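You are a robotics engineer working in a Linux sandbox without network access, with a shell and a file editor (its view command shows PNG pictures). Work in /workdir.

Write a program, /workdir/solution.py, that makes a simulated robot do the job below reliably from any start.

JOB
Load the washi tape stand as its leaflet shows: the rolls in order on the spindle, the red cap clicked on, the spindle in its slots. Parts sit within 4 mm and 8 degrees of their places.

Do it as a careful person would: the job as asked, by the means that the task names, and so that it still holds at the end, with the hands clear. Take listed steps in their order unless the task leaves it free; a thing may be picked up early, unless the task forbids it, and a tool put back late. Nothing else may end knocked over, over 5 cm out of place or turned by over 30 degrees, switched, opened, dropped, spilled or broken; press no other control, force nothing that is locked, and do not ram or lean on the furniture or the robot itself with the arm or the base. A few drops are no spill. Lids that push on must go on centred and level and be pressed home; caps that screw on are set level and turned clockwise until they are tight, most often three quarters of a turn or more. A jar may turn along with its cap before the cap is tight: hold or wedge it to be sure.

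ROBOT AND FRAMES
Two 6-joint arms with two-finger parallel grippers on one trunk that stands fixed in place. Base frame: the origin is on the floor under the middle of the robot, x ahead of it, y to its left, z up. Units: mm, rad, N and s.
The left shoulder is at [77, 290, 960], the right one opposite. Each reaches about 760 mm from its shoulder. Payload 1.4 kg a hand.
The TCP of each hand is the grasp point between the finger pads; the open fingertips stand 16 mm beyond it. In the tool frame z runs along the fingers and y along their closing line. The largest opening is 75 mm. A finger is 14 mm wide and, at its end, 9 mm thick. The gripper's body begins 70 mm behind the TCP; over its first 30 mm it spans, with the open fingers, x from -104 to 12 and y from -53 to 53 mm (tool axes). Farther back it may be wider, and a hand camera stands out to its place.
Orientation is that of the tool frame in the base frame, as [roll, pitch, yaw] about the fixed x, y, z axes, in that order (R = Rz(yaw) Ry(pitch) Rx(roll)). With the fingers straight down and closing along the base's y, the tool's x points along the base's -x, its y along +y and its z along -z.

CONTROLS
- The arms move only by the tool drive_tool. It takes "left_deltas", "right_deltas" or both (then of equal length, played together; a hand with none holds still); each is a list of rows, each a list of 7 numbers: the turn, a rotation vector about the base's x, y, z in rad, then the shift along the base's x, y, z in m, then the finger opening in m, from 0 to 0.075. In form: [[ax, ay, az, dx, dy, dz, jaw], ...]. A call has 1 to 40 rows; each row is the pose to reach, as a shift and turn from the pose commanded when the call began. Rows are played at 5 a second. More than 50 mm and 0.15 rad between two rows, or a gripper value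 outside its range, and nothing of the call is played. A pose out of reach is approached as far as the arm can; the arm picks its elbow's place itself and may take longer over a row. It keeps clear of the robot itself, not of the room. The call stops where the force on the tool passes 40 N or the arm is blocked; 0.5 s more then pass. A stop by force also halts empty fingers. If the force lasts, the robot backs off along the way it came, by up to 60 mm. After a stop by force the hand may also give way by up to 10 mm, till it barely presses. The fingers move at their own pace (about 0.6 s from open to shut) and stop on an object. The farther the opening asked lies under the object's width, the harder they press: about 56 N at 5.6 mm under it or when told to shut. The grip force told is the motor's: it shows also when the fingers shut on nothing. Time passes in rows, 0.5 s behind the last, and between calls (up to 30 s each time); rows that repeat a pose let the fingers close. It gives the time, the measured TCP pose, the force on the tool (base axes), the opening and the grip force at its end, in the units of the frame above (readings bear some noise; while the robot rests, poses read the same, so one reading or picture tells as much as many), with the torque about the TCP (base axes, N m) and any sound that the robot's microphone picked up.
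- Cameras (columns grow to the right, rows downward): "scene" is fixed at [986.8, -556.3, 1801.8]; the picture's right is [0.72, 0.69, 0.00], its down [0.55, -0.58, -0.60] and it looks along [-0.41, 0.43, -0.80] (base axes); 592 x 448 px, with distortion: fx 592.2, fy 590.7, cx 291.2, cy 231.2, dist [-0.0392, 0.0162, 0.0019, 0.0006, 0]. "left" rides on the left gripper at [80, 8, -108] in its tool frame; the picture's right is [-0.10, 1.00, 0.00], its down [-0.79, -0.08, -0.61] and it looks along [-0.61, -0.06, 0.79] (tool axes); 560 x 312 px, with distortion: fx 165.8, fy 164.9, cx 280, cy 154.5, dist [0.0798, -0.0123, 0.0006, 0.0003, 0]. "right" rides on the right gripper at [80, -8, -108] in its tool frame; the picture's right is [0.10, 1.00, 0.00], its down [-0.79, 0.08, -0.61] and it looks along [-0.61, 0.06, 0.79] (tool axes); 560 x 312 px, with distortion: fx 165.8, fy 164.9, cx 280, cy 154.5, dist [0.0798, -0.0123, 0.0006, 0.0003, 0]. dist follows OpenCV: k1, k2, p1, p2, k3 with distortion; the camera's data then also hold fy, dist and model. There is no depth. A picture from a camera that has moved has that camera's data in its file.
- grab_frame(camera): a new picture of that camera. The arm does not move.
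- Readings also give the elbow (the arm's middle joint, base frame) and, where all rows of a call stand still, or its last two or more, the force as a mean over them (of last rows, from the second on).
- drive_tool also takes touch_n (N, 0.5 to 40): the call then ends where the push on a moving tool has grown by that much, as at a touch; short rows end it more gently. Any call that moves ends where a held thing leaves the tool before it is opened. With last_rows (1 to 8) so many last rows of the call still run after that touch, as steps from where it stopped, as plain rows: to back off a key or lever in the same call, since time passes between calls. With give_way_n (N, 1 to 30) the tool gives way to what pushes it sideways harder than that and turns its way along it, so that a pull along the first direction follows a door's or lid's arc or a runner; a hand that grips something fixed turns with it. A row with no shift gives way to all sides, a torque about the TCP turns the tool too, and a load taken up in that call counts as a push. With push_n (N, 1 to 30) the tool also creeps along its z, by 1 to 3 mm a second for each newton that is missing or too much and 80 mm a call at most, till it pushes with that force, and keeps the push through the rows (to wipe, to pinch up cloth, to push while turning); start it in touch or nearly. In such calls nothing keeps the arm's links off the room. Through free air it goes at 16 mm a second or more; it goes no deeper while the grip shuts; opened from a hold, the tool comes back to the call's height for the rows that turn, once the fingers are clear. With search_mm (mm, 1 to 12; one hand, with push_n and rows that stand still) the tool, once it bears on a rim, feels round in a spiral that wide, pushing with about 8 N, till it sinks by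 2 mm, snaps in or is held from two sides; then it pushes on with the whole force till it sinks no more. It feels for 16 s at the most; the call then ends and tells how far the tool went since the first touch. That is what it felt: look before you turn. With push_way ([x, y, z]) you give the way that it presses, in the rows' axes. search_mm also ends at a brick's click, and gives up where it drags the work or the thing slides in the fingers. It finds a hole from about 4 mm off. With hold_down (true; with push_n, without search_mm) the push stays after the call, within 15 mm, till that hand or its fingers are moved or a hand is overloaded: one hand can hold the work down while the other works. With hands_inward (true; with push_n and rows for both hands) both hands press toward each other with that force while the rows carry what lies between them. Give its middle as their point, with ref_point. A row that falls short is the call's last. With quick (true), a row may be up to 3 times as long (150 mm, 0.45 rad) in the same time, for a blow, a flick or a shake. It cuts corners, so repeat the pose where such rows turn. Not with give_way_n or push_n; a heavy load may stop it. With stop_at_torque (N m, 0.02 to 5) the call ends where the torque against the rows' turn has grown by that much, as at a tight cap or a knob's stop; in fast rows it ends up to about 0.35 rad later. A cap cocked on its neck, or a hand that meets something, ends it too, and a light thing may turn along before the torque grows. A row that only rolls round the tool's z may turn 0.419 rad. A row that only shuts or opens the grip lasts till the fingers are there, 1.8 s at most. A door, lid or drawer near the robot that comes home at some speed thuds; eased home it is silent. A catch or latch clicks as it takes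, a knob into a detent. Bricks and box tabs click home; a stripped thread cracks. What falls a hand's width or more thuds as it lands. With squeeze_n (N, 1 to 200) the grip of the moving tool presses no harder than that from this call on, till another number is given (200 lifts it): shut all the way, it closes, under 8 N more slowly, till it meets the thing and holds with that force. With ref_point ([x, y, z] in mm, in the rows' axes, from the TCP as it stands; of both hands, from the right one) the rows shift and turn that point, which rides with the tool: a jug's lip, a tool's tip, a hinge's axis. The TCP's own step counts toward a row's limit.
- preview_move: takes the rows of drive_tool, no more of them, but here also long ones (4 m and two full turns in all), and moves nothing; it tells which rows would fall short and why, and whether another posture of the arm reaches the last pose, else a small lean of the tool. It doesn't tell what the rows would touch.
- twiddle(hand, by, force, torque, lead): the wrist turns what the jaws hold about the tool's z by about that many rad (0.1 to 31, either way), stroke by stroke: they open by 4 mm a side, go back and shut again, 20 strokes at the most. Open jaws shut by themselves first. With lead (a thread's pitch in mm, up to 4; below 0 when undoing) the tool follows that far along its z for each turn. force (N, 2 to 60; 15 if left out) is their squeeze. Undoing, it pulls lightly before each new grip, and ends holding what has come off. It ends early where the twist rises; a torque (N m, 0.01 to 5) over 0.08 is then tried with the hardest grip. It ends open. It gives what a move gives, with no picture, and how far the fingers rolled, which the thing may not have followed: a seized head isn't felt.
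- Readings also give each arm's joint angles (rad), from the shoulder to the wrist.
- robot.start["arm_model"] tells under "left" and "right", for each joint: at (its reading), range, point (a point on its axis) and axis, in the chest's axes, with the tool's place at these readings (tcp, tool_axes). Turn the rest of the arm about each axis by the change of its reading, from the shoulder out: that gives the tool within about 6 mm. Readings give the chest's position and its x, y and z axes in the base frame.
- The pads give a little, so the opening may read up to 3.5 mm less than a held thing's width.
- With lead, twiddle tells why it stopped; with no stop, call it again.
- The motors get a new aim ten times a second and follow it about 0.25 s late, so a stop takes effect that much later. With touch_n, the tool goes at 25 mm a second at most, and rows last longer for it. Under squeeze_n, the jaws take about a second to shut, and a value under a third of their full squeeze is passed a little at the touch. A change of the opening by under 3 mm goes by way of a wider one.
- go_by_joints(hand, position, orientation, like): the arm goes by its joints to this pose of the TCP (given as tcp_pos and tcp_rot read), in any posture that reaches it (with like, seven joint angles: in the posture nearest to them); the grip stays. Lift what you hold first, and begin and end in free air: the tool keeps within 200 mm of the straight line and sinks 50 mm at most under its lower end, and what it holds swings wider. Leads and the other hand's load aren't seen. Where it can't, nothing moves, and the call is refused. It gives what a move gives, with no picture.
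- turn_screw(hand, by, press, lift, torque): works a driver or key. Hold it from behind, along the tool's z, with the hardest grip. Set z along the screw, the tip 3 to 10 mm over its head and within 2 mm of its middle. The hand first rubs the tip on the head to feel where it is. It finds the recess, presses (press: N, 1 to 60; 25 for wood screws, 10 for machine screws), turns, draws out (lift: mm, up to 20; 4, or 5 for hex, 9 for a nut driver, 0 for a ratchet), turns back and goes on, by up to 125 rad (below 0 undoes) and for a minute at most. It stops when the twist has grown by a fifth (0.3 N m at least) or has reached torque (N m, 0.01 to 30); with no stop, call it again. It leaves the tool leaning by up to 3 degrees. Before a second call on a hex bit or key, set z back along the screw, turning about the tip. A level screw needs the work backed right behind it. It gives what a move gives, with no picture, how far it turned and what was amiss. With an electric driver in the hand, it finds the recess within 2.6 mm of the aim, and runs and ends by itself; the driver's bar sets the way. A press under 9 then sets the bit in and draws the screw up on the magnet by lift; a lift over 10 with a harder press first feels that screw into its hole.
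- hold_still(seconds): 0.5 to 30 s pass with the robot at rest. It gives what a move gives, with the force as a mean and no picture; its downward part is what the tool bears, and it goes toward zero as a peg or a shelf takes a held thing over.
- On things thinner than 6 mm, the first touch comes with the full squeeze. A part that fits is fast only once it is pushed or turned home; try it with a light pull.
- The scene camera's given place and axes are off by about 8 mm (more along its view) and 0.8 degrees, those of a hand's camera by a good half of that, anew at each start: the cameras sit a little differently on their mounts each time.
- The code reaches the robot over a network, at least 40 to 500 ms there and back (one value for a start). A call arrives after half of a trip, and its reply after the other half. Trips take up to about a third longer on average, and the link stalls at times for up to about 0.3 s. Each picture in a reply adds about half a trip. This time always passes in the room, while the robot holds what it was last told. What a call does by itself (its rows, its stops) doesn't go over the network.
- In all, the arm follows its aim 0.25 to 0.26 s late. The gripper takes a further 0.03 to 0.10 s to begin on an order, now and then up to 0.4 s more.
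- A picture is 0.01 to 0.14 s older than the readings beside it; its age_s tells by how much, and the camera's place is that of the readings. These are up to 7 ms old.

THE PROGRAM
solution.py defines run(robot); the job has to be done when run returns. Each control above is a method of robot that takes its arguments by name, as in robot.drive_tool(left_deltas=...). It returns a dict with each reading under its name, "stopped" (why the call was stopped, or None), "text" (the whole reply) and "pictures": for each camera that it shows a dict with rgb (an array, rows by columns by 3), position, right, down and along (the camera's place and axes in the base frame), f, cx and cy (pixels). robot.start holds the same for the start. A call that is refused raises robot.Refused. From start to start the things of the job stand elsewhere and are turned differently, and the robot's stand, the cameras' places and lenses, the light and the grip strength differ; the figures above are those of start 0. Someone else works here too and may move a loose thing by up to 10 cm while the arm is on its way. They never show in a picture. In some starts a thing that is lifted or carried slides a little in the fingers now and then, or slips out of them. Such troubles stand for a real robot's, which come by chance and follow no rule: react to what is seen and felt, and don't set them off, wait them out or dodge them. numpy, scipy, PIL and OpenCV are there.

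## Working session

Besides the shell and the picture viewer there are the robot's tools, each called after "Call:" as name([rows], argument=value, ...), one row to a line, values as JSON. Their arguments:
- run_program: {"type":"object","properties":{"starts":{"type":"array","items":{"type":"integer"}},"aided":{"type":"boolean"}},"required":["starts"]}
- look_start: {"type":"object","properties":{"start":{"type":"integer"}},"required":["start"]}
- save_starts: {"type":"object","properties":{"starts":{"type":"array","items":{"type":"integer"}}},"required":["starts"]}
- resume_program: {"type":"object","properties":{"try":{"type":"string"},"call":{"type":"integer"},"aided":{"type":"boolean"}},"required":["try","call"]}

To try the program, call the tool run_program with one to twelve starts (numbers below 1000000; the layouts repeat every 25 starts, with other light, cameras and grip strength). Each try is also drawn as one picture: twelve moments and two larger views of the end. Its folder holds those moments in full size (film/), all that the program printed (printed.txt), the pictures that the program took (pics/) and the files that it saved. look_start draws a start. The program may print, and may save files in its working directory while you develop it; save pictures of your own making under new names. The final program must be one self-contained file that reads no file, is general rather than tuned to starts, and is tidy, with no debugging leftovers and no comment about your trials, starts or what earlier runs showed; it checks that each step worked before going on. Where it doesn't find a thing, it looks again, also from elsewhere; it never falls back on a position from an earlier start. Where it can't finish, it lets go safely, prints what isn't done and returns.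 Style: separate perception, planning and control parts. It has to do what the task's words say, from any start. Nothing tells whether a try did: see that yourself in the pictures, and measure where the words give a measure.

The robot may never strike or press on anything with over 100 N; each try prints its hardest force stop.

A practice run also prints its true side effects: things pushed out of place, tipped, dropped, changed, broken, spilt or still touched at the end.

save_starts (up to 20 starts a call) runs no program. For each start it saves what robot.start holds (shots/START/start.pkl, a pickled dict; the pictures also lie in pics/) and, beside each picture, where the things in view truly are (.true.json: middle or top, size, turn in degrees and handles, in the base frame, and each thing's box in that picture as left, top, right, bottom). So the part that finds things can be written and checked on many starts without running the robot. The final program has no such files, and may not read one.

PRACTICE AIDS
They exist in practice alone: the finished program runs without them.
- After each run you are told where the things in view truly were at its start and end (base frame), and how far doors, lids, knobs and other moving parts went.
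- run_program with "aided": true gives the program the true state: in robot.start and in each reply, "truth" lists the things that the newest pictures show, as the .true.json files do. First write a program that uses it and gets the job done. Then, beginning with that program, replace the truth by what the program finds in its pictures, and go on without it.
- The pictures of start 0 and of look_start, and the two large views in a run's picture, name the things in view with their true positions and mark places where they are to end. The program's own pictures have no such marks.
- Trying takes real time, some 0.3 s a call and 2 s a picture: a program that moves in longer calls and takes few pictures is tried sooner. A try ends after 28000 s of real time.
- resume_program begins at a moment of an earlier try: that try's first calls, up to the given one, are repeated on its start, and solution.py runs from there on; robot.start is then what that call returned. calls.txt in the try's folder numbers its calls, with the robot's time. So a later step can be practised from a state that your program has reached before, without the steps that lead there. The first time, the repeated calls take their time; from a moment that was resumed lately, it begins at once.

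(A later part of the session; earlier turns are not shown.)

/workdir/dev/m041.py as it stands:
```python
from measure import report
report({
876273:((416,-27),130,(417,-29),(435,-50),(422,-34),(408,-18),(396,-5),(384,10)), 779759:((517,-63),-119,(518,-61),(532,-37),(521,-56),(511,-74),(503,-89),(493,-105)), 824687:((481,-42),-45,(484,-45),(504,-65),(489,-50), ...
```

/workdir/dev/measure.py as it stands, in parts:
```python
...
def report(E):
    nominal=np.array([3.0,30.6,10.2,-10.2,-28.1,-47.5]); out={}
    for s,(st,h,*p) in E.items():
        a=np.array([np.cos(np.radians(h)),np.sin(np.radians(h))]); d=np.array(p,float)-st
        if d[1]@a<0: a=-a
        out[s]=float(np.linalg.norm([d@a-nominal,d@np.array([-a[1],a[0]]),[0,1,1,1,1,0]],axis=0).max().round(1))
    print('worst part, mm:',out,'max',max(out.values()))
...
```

View /workdir/runs/041_start779759/film.png

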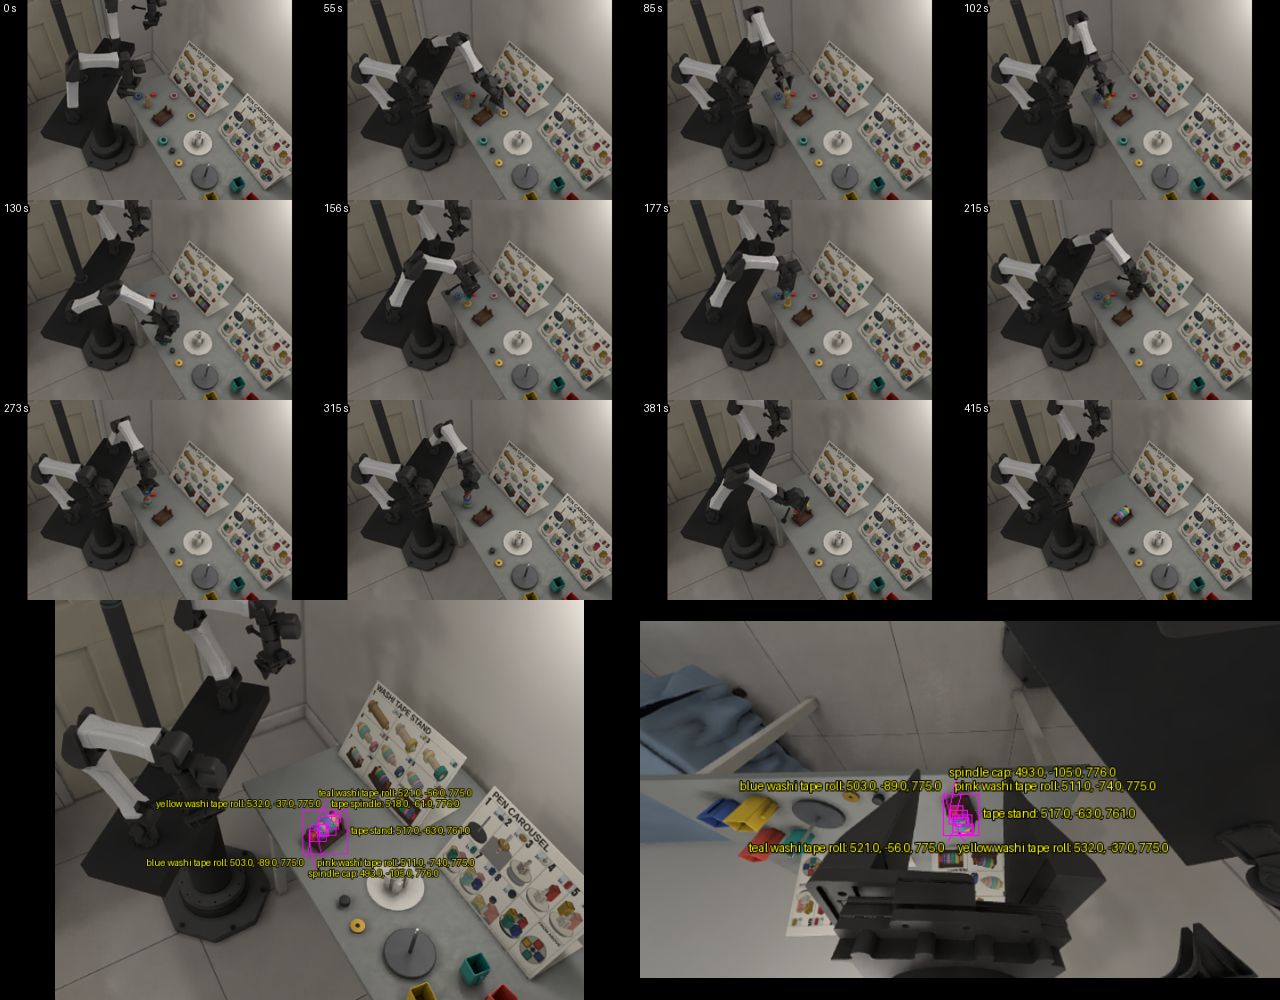

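```bash
cd /workdir; for s in 546167 881891 271952 358854 858872 190365 71960 370813 665400 127955 849646 339114 229358; do ls -d runs/*start$s shots/$s 2>/dev/null; done; for d in runs/041*; do echo == $d; cat $d/printed.txt; done
```

```text
== runs/041_start121678
Setback: the yellow moved
Done: the rolls and the cap are on the spindle, and it lies in the stand.
== runs/041_start388668
Done: the rolls and the cap are on the spindle, and it lies in the stand.
== runs/041_start485774
Setback: the yellow moved
Done: the rolls and the cap are on the spindle, and it lies in the stand.
== runs/041_start616031
Setback: the stand moved
Done: the rolls and the cap are on the spindle, and it lies in the stand.
== runs/041_start649701
Done: the rolls and the cap are on the spindle, and it lies in the stand.
== runs/041_start652557
Done: the rolls and the cap are on the spindle, and it lies in the stand.
== runs/041_start663011
Setback: the teal moved
Done: the rolls and the cap are on the spindle, and it lies in the stand.
== runs/041_start68670
Setback: the cap did not go over the spindle
Done: the rolls and the cap are on the spindle, and it lies in the stand.
== runs/041_start779759
Setback: the teal did not go over the spindle
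Done: the rolls and the cap are on the spindle, and it lies in the stand.
== runs/041_start824687
Setback: the cap moved
Done: the rolls and the cap are on the spindle, and it lies in the stand.
== runs/041_start876273
Done: the rolls and the cap are on the spindle, and it lies in the stand.
== runs/041_start935544
Setback: the cap moved
Done: the rolls and the cap are on the spindle, and it lies in the stand.
```

Call:
run_program(starts=[546167,881891,271952,358854,858872,190365,71960,370813,665400,127955,849646,339114])

```text
start 546167: the program ran to its end; ended at 474 s after 207 calls; force stops 0; side effects: none; picture: runs/042_start546167/film.png
truly, at the start (base frame, mm): tape stand middle [376.0, 173.0, 761.0], turned 1.0 degrees; tape spindle middle [501.0, -54.0, 783.0], turned -54.0 degrees; yellow washi tape roll middle [358.0, 16.0, 737.0], turned -175.0 degrees; teal washi tape roll middle [300.0, -179.0, 742.0], turned -61.0 degrees; pink washi tape roll middle [432.0, 26.0, 737.0], turned 0.0 degrees; blue washi tape roll middle [391.0, -88.0, 740.0], turned -146.0 degrees; spindle cap middle [495.0, -165.0, 739.0], turned 153.0 degrees; carousel knob middle [305.0, -295.0, 743.0], turned -90.0 degrees; carousel turntable middle [465.0, -315.0, 786.0], turned -70.0 degrees; bearing ring middle [300.0, -375.0, 734.0], turned -90.0 degrees; tape stand leaflet middle [705.0, -43.0, 863.0], turned -96.0 degrees
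truly, at the end (base frame, mm): tape stand middle [376.0, 173.0, 761.0], turned 1.0 degrees; tape spindle middle [380.0, 172.0, 776.0], turned 91.0 degrees; yellow washi tape roll middle [408.0, 173.0, 775.0], turned -89.0 degrees; teal washi tape roll middle [387.0, 173.0, 775.0], turned 91.0 degrees; pink washi tape roll middle [366.0, 172.0, 775.0], turned -89.0 degrees; blue washi tape roll middle [348.0, 172.0, 775.0], turned 91.0 degrees; spindle cap middle [329.0, 172.0, 776.0], turned -89.0 degrees; carousel knob middle [305.0, -295.0, 743.0], turned -90.0 degrees; bearing ring middle [300.0, -375.0, 734.0], turned -90.0 degrees; carousel turntable middle [465.0, -315.0, 786.0], turned -70.0 degrees; carousel foot middle [380.0, -510.0, 805.0], turned -90.0 degrees; yellow pen cup middle [320.0, -632.0, 774.0], turned -98.0 degrees
Setback: the yellow did not go over the spindle
Setback: the yellow did not go over the spindle
Done: the rolls and the cap are on the spindle, and it lies in the stand.

start 881891: the program ran to its end; ended at 365 s after 172 calls; force stops 0; side effects: none; picture: runs/042_start881891/film.png
truly, at the start (base frame, mm): tape stand middle [596.0, 31.0, 761.0], turned 178.0 degrees; tape spindle middle [394.0, 75.0, 783.0], turned 89.0 degrees; yellow washi tape roll middle [347.0, -34.0, 737.0], turned -29.0 degrees; teal washi tape roll middle [468.0, -60.0, 742.0], turned 36.0 degrees; pink washi tape roll middle [497.0, 112.0, 737.0], turned 148.0 degrees; blue washi tape roll middle [362.0, 155.0, 740.0], turned 146.0 degrees; spindle cap middle [278.0, 80.0, 739.0], turned -86.0 degrees; tape stand leaflet middle [761.0, 178.0, 863.0], turned -43.0 degrees
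truly, at the end (base frame, mm): tape stand middle [596.0, 31.0, 761.0], turned 178.0 degrees; tape spindle middle [599.0, 32.0, 776.0], turned 88.0 degrees; yellow washi tape roll middle [627.0, 31.0, 775.0], turned -92.0 degrees; teal washi tape roll middle [607.0, 31.0, 775.0], turned 88.0 degrees; pink washi tape roll middle [587.0, 32.0, 775.0], turned 88.0 degrees; blue washi tape roll middle [568.0, 33.0, 775.0], turned 87.0 degrees; spindle cap middle [549.0, 33.0, 776.0], turned -92.0 degrees
Done: the rolls and the cap are on the spindle, and it lies in the stand.

start 271952: the program ran to its end; ended at 345 s after 171 calls; force stops 0; side effects: none; picture: runs/042_start271952/film.png
truly, at the start (base frame, mm): tape stand middle [364.0, 209.0, 761.0], turned -175.0 degrees; tape spindle middle [559.0, 161.0, 783.0], turned 142.0 degrees; yellow washi tape roll middle [348.0, -184.0, 737.0], turned 150.0 degrees; teal washi tape roll middle [358.0, -55.0, 742.0], turned 25.0 degrees; pink washi tape roll middle [357.0, 48.0, 737.0], turned -42.0 degrees; blue washi tape roll middle [476.0, 48.0, 740.0], turned -165.0 degrees; spindle cap middle [417.0, 123.0, 739.0], turned 156.0 degrees; carousel knob middle [355.0, -245.0, 743.0], turned -90.0 degrees; bearing ring middle [350.0, -325.0, 734.0], turned -90.0 degrees; carousel turntable middle [515.0, -265.0, 786.0], turned -70.0 degrees
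truly, at the end (base frame, mm): tape stand middle [364.0, 209.0, 761.0], turned -175.0 degrees; tape spindle middle [367.0, 210.0, 776.0], turned 95.0 degrees; yellow washi tape roll middle [395.0, 212.0, 775.0], turned 95.0 degrees; teal washi tape roll middle [373.0, 210.0, 775.0], turned -85.0 degrees; pink washi tape roll middle [353.0, 208.0, 775.0], turned -85.0 degrees; blue washi tape roll middle [336.0, 207.0, 775.0], turned 95.0 degrees; spindle cap middle [317.0, 205.0, 776.0], turned 95.0 degrees; bearing ring middle [350.0, -325.0, 734.0], turned -90.0 degrees; carousel knob middle [355.0, -245.0, 743.0], turned -90.0 degrees; carousel foot middle [430.0, -460.0, 805.0], turned -90.0 degrees; carousel turntable middle [515.0, -265.0, 786.0], turned -70.0 degrees; yellow pen cup middle [370.0, -582.0, 774.0], turned -98.0 degrees
Setback: the left arm did not get there: stopped in row 12 (left hand): the held thing left the tool; the commanded pose is now the measured one
Done: the rolls and the cap are on the spindle, and it lies in the stand.

start 358854: the program ran to its end; ended at 437 s after 187 calls; force stops 0; side effects: none; picture: runs/042_start358854/film.png
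truly, at the start (base frame, mm): tape stand middle [457.0, 90.0, 761.0], turned -15.0 degrees; tape spindle middle [526.0, -164.0, 783.0], turned -155.0 degrees; yellow washi tape roll middle [600.0, 108.0, 737.0], turned 124.0 degrees; teal washi tape roll middle [384.0, -92.0, 742.0], turned 145.0 degrees; pink washi tape roll middle [573.0, -101.0, 737.0], turned 167.0 degrees; blue washi tape roll middle [329.0, 51.0, 740.0], turned 40.0 degrees; spindle cap middle [407.0, 215.0, 739.0], turned 123.0 degrees; carousel knob middle [636.0, -276.0, 743.0], turned -45.0 degrees; tape stand leaflet middle [717.0, 225.0, 863.0], turned -42.0 degrees; bearing ring middle [689.0, -336.0, 734.0], turned -45.0 degrees
truly, at the end (base frame, mm): tape stand middle [457.0, 90.0, 761.0], turned -15.0 degrees; tape spindle middle [459.0, 89.0, 776.0], turned 75.0 degrees; yellow washi tape roll middle [486.0, 82.0, 775.0], turned -104.0 degrees; teal washi tape roll middle [466.0, 87.0, 775.0], turned -103.0 degrees; pink washi tape roll middle [447.0, 92.0, 775.0], turned 76.0 degrees; blue washi tape roll middle [430.0, 97.0, 775.0], turned -104.0 degrees; spindle cap middle [411.0, 102.0, 776.0], turned -105.0 degrees
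Done: the rolls and the cap are on the spindle, and it lies in the stand.

start 858872: the program ran to its end; ended at 369 s after 177 calls; force stops 0; side effects: none; picture: runs/042_start858872/film.png
truly, at the start (base frame, mm): tape stand middle [518.0, 82.0, 761.0], turned 49.0 degrees; tape spindle middle [519.0, -80.0, 783.0], turned 33.0 degrees; yellow washi tape roll middle [373.0, 117.0, 737.0], turned -132.0 degrees; teal washi tape roll middle [417.0, 28.0, 742.0], turned -18.0 degrees; pink washi tape roll middle [408.0, 246.0, 737.0], turned 110.0 degrees; blue washi tape roll middle [314.0, 211.0, 740.0], turned 45.0 degrees; spindle cap middle [264.0, 126.0, 739.0], turned 18.0 degrees; carousel knob middle [601.0, -170.0, 743.0], turned -45.0 degrees; bearing ring middle [654.0, -230.0, 734.0], turned -45.0 degrees
truly, at the end (base frame, mm): tape stand middle [518.0, 82.0, 761.0], turned 49.0 degrees; tape spindle middle [520.0, 85.0, 776.0], turned 139.0 degrees; yellow washi tape roll middle [539.0, 106.0, 775.0], turned -41.0 degrees; teal washi tape roll middle [525.0, 90.0, 775.0], turned 139.0 degrees; pink washi tape roll middle [512.0, 75.0, 775.0], turned 139.0 degrees; blue washi tape roll middle [500.0, 62.0, 775.0], turned 139.0 degrees; spindle cap middle [487.0, 47.0, 776.0], turned 139.0 degrees
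Done: the rolls and the cap are on the spindle, and it lies in the stand.

start 190365: the program ran to its end; ended at 474 s after 200 calls; force stops 0; side effects: none; picture: runs/042_start190365/film.png
truly, at the start (base frame, mm): tape stand middle [464.0, 35.0, 761.0], turned 110.0 degrees; tape spindle middle [588.0, 113.0, 783.0], turned 54.0 degrees; yellow washi tape roll middle [578.0, -52.0, 737.0], turned -132.0 degrees; teal washi tape roll middle [545.0, -183.0, 742.0], turned 41.0 degrees; pink washi tape roll middle [338.0, 2.0, 737.0], turned -50.0 degrees; blue washi tape roll middle [655.0, -8.0, 740.0], turned -171.0 degrees; spindle cap middle [495.0, 200.0, 739.0], turned -64.0 degrees; tape stand leaflet middle [708.0, 221.0, 863.0], turned -45.0 degrees
truly, at the end (base frame, mm): tape stand middle [464.0, 35.0, 761.0], turned 110.0 degrees; tape spindle middle [465.0, 33.0, 776.0], turned 20.0 degrees; yellow washi tape roll middle [474.0, 7.0, 775.0], turned -160.0 degrees; teal washi tape roll middle [467.0, 26.0, 775.0], turned 21.0 degrees; pink washi tape roll middle [460.0, 46.0, 775.0], turned 20.0 degrees; blue washi tape roll middle [454.0, 63.0, 775.0], turned -160.0 degrees; spindle cap middle [448.0, 81.0, 776.0], turned 19.0 degrees
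Done: the rolls and the cap are on the spindle, and it lies in the stand.

start 71960: the program ran to its end; ended at 496 s after 217 calls; force stops 0; side effects: none; picture: runs/042_start71960/film.png
truly, at the start (base frame, mm): tape stand middle [545.0, 152.0, 761.0], turned -43.0 degrees; tape spindle middle [433.0, 55.0, 783.0], turned -180.0 degrees; yellow washi tape roll middle [636.0, 50.0, 737.0], turned -90.0 degrees; teal washi tape roll middle [524.0, 17.0, 742.0], turned -148.0 degrees; pink washi tape roll middle [538.0, -89.0, 737.0], turned -13.0 degrees; blue washi tape roll middle [377.0, 167.0, 740.0], turned -29.0 degrees; spindle cap middle [514.0, 270.0, 739.0], turned -131.0 degrees; carousel knob middle [636.0, -205.0, 743.0], turned -45.0 degrees; tape stand leaflet middle [702.0, 321.0, 863.0], turned -38.0 degrees; bearing ring middle [689.0, -265.0, 734.0], turned -45.0 degrees
truly, at the end (base frame, mm): tape stand middle [545.0, 152.0, 761.0], turned -43.0 degrees; tape spindle middle [548.0, 149.0, 776.0], turned -133.0 degrees; yellow washi tape roll middle [569.0, 130.0, 775.0], turned 47.0 degrees; teal washi tape roll middle [553.0, 144.0, 775.0], turned -133.0 degrees; pink washi tape roll middle [538.0, 158.0, 775.0], turned 47.0 degrees; blue washi tape roll middle [525.0, 170.0, 775.0], turned 47.0 degrees; spindle cap middle [511.0, 183.0, 776.0], turned -133.0 degrees
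Setback: the left arm did not get there: stopped in row 12 (left hand): the held thing left the tool; the commanded pose is now the measured one
Done: the rolls and the cap are on the spindle, and it lies in the stand.

start 370813: the program ran to its end; ended at 398 s after 188 calls; force stops 0; side effects: none; picture: runs/042_start370813/film.png
truly, at the start (base frame, mm): tape stand middle [308.0, 32.0, 761.0], turned -85.0 degrees; tape spindle middle [526.0, 30.0, 783.0], turned -97.0 degrees; yellow washi tape roll middle [633.0, 98.0, 737.0], turned -147.0 degrees; teal washi tape roll middle [635.0, -82.0, 742.0], turned -8.0 degrees; pink washi tape roll middle [411.0, -119.0, 737.0], turned -110.0 degrees; blue washi tape roll middle [527.0, -99.0, 740.0], turned -22.0 degrees; spindle cap middle [432.0, 28.0, 739.0], turned 2.0 degrees; tape stand leaflet middle [547.0, 334.0, 863.0], turned 6.0 degrees
truly, at the end (base frame, mm): tape stand middle [308.0, 32.0, 761.0], turned -85.0 degrees; tape spindle middle [309.0, 29.0, 776.0], turned 5.0 degrees; yellow washi tape roll middle [311.0, 1.0, 775.0], turned -175.0 degrees; teal washi tape roll middle [310.0, 23.0, 775.0], turned 4.0 degrees; pink washi tape roll middle [308.0, 43.0, 775.0], turned -176.0 degrees; blue washi tape roll middle [307.0, 61.0, 775.0], turned 5.0 degrees; spindle cap middle [305.0, 80.0, 776.0], turned 5.0 degrees; tape stand leaflet middle [547.0, 334.0, 863.0], turned 6.0 degrees
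Setback: the pink moved
Done: the rolls and the cap are on the spindle, and it lies in the stand.

start 665400: the program ran to its end; ended at 424 s after 191 calls; force stops 0; side effects: none; picture: runs/042_start665400/film.png
truly, at the start (base frame, mm): tape stand middle [509.0, -90.0, 761.0], turned 178.0 degrees; tape spindle middle [476.0, 54.0, 783.0], turned 178.0 degrees; yellow washi tape roll middle [597.0, 11.0, 737.0], turned -17.0 degrees; teal washi tape roll middle [689.0, -110.0, 742.0], turned 11.0 degrees; pink washi tape roll middle [342.0, 104.0, 737.0], turned -126.0 degrees; blue washi tape roll middle [374.0, -152.0, 740.0], turned 57.0 degrees; spindle cap middle [367.0, -20.0, 739.0], turned 53.0 degrees; tape stand leaflet middle [588.0, 284.0, 863.0], turned -11.0 degrees
truly, at the end (base frame, mm): tape stand middle [509.0, -90.0, 761.0], turned 178.0 degrees; tape spindle middle [513.0, -90.0, 776.0], turned 88.0 degrees; yellow washi tape roll middle [541.0, -91.0, 775.0], turned -92.0 degrees; teal washi tape roll middle [520.0, -90.0, 775.0], turned -92.0 degrees; pink washi tape roll middle [499.0, -89.0, 775.0], turned 88.0 degrees; blue washi tape roll middle [481.0, -89.0, 775.0], turned 88.0 degrees; spindle cap middle [462.0, -89.0, 776.0], turned -91.0 degrees; tape stand leaflet middle [588.0, 284.0, 863.0], turned -11.0 degrees
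Setback: the spindle did not go into the slots
Done: the rolls and the cap are on the spindle, and it lies in the stand.

start 127955: the program ran to its end; ended at 361 s after 157 calls; force stops 0; side effects: none; picture: runs/042_start127955/film.png
truly, at the start (base frame, mm): tape stand middle [464.0, 260.0, 761.0], turned 147.0 degrees; tape spindle middle [495.0, -61.0, 783.0], turned -127.0 degrees; yellow washi tape roll middle [475.0, 43.0, 737.0], turned 77.0 degrees; teal washi tape roll middle [564.0, 11.0, 742.0], turned -162.0 degrees; pink washi tape roll middle [675.0, 63.0, 737.0], turned 100.0 degrees; blue washi tape roll middle [565.0, 143.0, 740.0], turned -109.0 degrees; spindle cap middle [393.0, 17.0, 739.0], turned -104.0 degrees; tape stand leaflet middle [708.0, 295.0, 863.0], turned -50.0 degrees
truly, at the end (base frame, mm): tape stand middle [464.0, 260.0, 761.0], turned 147.0 degrees; tape spindle middle [467.0, 258.0, 776.0], turned 57.0 degrees; yellow washi tape roll middle [491.0, 243.0, 775.0], turned -123.0 degrees; teal washi tape roll middle [473.0, 254.0, 775.0], turned -124.0 degrees; pink washi tape roll middle [455.0, 266.0, 775.0], turned -123.0 degrees; blue washi tape roll middle [441.0, 275.0, 775.0], turned 57.0 degrees; spindle cap middle [425.0, 286.0, 776.0], turned 57.0 degrees
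Done: the rolls and the cap are on the spindle, and it lies in the stand.

start 849646: the program ran to its end; ended at 479 s after 190 calls; force stops 0; side effects: none; picture: runs/042_start849646/film.png
truly, at the start (base frame, mm): tape stand middle [543.0, -34.0, 761.0], turned 134.0 degrees; tape spindle middle [349.0, 76.0, 783.0], turned 157.0 degrees; yellow washi tape roll middle [471.0, 202.0, 737.0], turned -163.0 degrees; teal washi tape roll middle [399.0, -68.0, 742.0], turned 125.0 degrees; pink washi tape roll middle [539.0, 136.0, 737.0], turned 160.0 degrees; blue washi tape roll middle [653.0, -9.0, 740.0], turned -118.0 degrees; spindle cap middle [434.0, 59.0, 739.0], turned 123.0 degrees; tape stand leaflet middle [699.0, 208.0, 863.0], turned -45.0 degrees; carousel knob middle [636.0, -276.0, 743.0], turned -45.0 degrees
truly, at the end (base frame, mm): tape stand middle [545.0, -37.0, 761.0], turned 136.0 degrees; tape spindle middle [547.0, -39.0, 776.0], turned -134.0 degrees; yellow washi tape roll middle [567.0, -58.0, 775.0], turned -134.0 degrees; teal washi tape roll middle [551.0, -44.0, 775.0], turned -134.0 degrees; pink washi tape roll middle [537.0, -29.0, 775.0], turned -134.0 degrees; blue washi tape roll middle [524.0, -17.0, 775.0], turned 47.0 degrees; spindle cap middle [511.0, -4.0, 776.0], turned -134.0 degrees
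Done: the rolls and the cap are on the spindle, and it lies in the stand.

start 339114: the program ran to its end; ended at 467 s after 197 calls; force stops 0; side effects: none; picture: runs/042_start339114/film.png
truly, at the start (base frame, mm): tape stand middle [505.0, 150.0, 761.0], turned 22.0 degrees; tape spindle middle [622.0, 316.0, 783.0], turned 165.0 degrees; yellow washi tape roll middle [406.0, -131.0, 737.0], turned -48.0 degrees; teal washi tape roll middle [380.0, 244.0, 742.0], turned -125.0 degrees; pink washi tape roll middle [467.0, 37.0, 737.0], turned 175.0 degrees; blue washi tape roll middle [602.0, -24.0, 740.0], turned -28.0 degrees; spindle cap middle [387.0, 170.0, 739.0], turned -171.0 degrees; carousel knob middle [405.0, -195.0, 743.0], turned -90.0 degrees; bearing ring middle [400.0, -275.0, 734.0], turned -90.0 degrees; carousel turntable middle [565.0, -215.0, 786.0], turned -70.0 degrees; carousel foot middle [480.0, -410.0, 805.0], turned -90.0 degrees
truly, at the end (base frame, mm): tape stand middle [505.0, 150.0, 761.0], turned 22.0 degrees; tape spindle middle [508.0, 151.0, 776.0], turned -68.0 degrees; yellow washi tape roll middle [534.0, 162.0, 775.0], turned 112.0 degrees; teal washi tape roll middle [514.0, 153.0, 775.0], turned -68.0 degrees; pink washi tape roll middle [495.0, 145.0, 775.0], turned -68.0 degrees; blue washi tape roll middle [479.0, 139.0, 775.0], turned 112.0 degrees; spindle cap middle [461.0, 132.0, 776.0], turned -68.0 degrees; bearing ring middle [400.0, -275.0, 734.0], turned -90.0 degrees; carousel knob middle [405.0, -195.0, 743.0], turned -90.0 degrees; yellow pen cup middle [420.0, -532.0, 774.0], turned -98.0 degrees; carousel foot middle [480.0, -410.0, 805.0], turned -90.0 degrees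; carousel turntable middle [565.0, -215.0, 786.0], turned -70.0 degrees
Done: the rolls and the cap are on the spindle, and it lies in the stand.
```

```bash
cd /workdir/dev && cat > m042.py <<'E'
from measure import report
report({
546167:((376,173),1,(380,172),(408,173),(387,173),(366,172),(348,172),(329,172)),
881891:((596,31),178,(599,32),(627,31),(607,31),(587,32),(568,33),(549,33)),
271952:((364,209),-175,(367,210),(395,212),(373,210),(353,208),(336,207),(317,205)),
358854:((457,90),-15,(459,89),(486,82),(466,87),(447,92),(430,97),(411,102)),
858872:((518,82),49,(520,85),(539,106),(525,90),(512,75),(500,62),(487,47)),
190365:((464,35),110,(465,33),(474,7),(467,26),(460,46),(454,63),(448,81)),
71960:((545,152),-43,(548,149),(569,130),(553,144),(538,158),(525,170),(511,183)),
370813:((308,32),-85,(309,29),(311,1),(310,23),(308,43),(307,61),(305,80)),
665400:((509,-90),178,(513,-90),(541,-91),(520,-90),(499,-89),(481,-89),(462,-89)),
127955:((464,260),147,(467,258),(491,243),(473,254),(455,266),(441,275),(425,286)),
849646:((545,-37),136,(547,-39),(567,-58),(551,-44),(537,-29),(524,-17),(511,-4)),
339114:((505,150),22,(508,151),(534,162),(514,153),(495,145),(479,139),(461,132))})
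E
python3 m042.py; cd ..
for s in 271952 71960; do echo == $s; grep -n -i -B3 -A3 "left the tool\|stopped" runs/042_start$s/calls.txt | cut -c1-220 | head -60; done; head -5 runs/042_start271952/calls.txt | cut -c1-200
```

```text
worst part, mm: {546167: 1.8, 881891: 1.7, 271952: 1.5, 358854: 1.4, 858872: 1.6, 190365: 1.9, 71960: 2.2, 370813: 2.0, 665400: 1.7, 127955: 1.7, 849646: 1.7, 339114: 1.6} max 2.2
== 271952
== 71960
1 34.3 s drive_tool
2 39.4 s drive_tool
3 39.4 s grab_frame
4 41.7 s drive_tool
5 41.8 s grab_frame
```

View /workdir/runs/042_start271952/film.png

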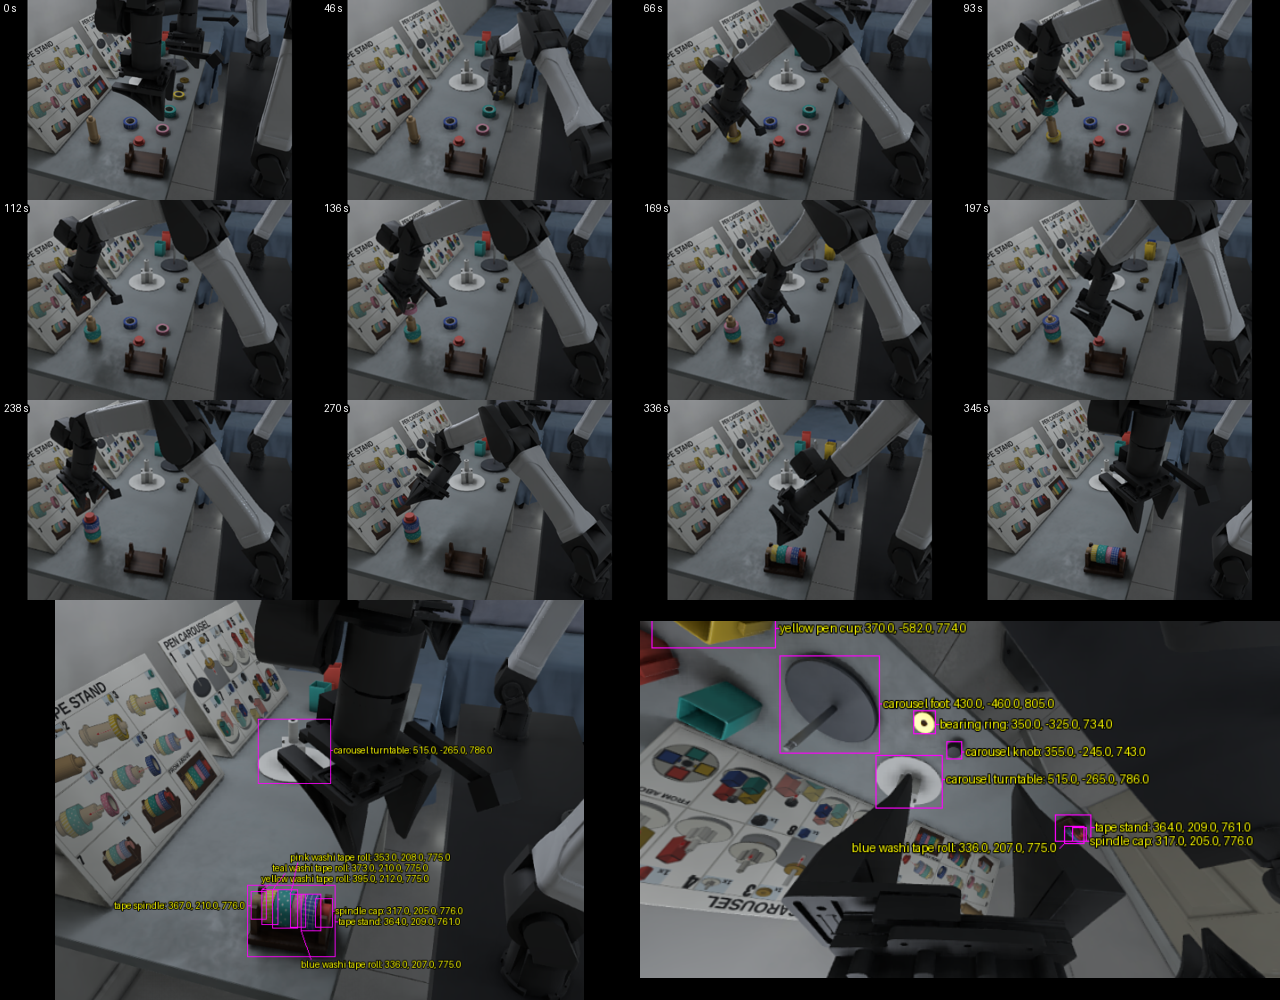

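View /workdir/runs/042_start71960/film.png

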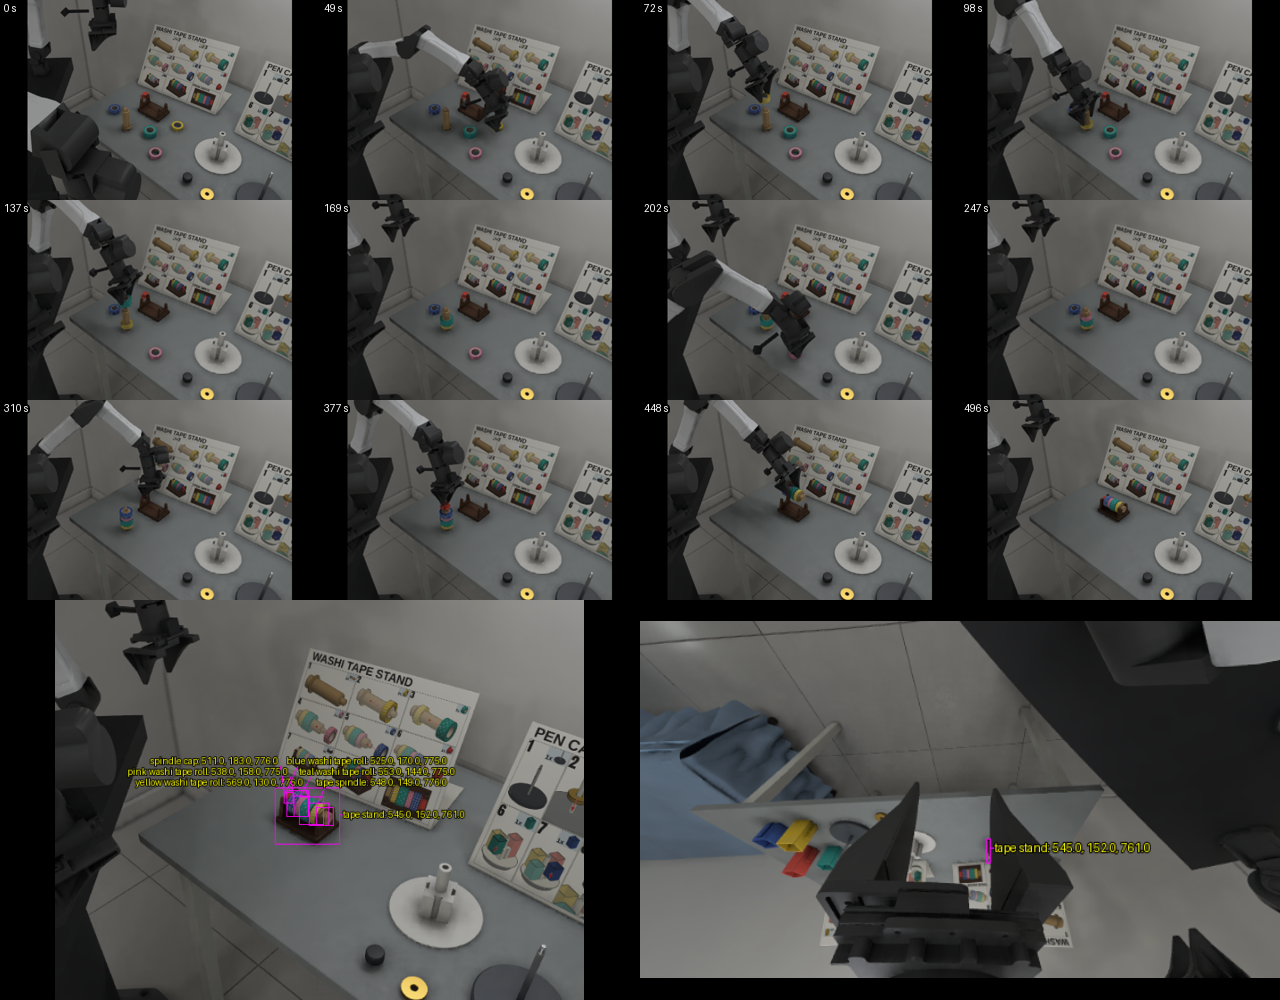

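```bash
cd /workdir && md5sum solution.py runs/041_start121678/solution.py runs/042_start71960/solution.py && grep -n -i -E "truth|open\(|pickle|imwrite|np\.load|np\.save|TODO|debug|start [0-9]|run [0-9]|trial|sleep" solution.py; grep -n "print(" solution.py; awk 'length>100' solution.py | wc -l; python3 -m pyflakes solution.py 2>&1 | head; grep -n "^# [A-Z]" solution.py | head -40
```

```text
7a4c91e518c452858fe14f0c1b5d671b  solution.py
7a4c91e518c452858fe14f0c1b5d671b  runs/041_start121678/solution.py
7a4c91e518c452858fe14f0c1b5d671b  runs/042_start71960/solution.py
2276:                print("Done: the rolls and the cap are on the spindle, and it lies in the stand.")
2279:                print("Setback:", setback)
2418:        print("Not done:", ", ".join(left) or "the last check, with the hands clear")
0
python3.13: No module named pyflakes
17:# Geometry
222:# Models: the kit and the robot
289:# The two ways round that the spindle can lie in the stand.
295:# How each part can rest on the table, the usual way first, and at how many headings to try it.
442:# Perception: what one picture tells about one thing
775:# Perception: where everything is
1322:# Planning
1826:# Control
2019:# The job
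```

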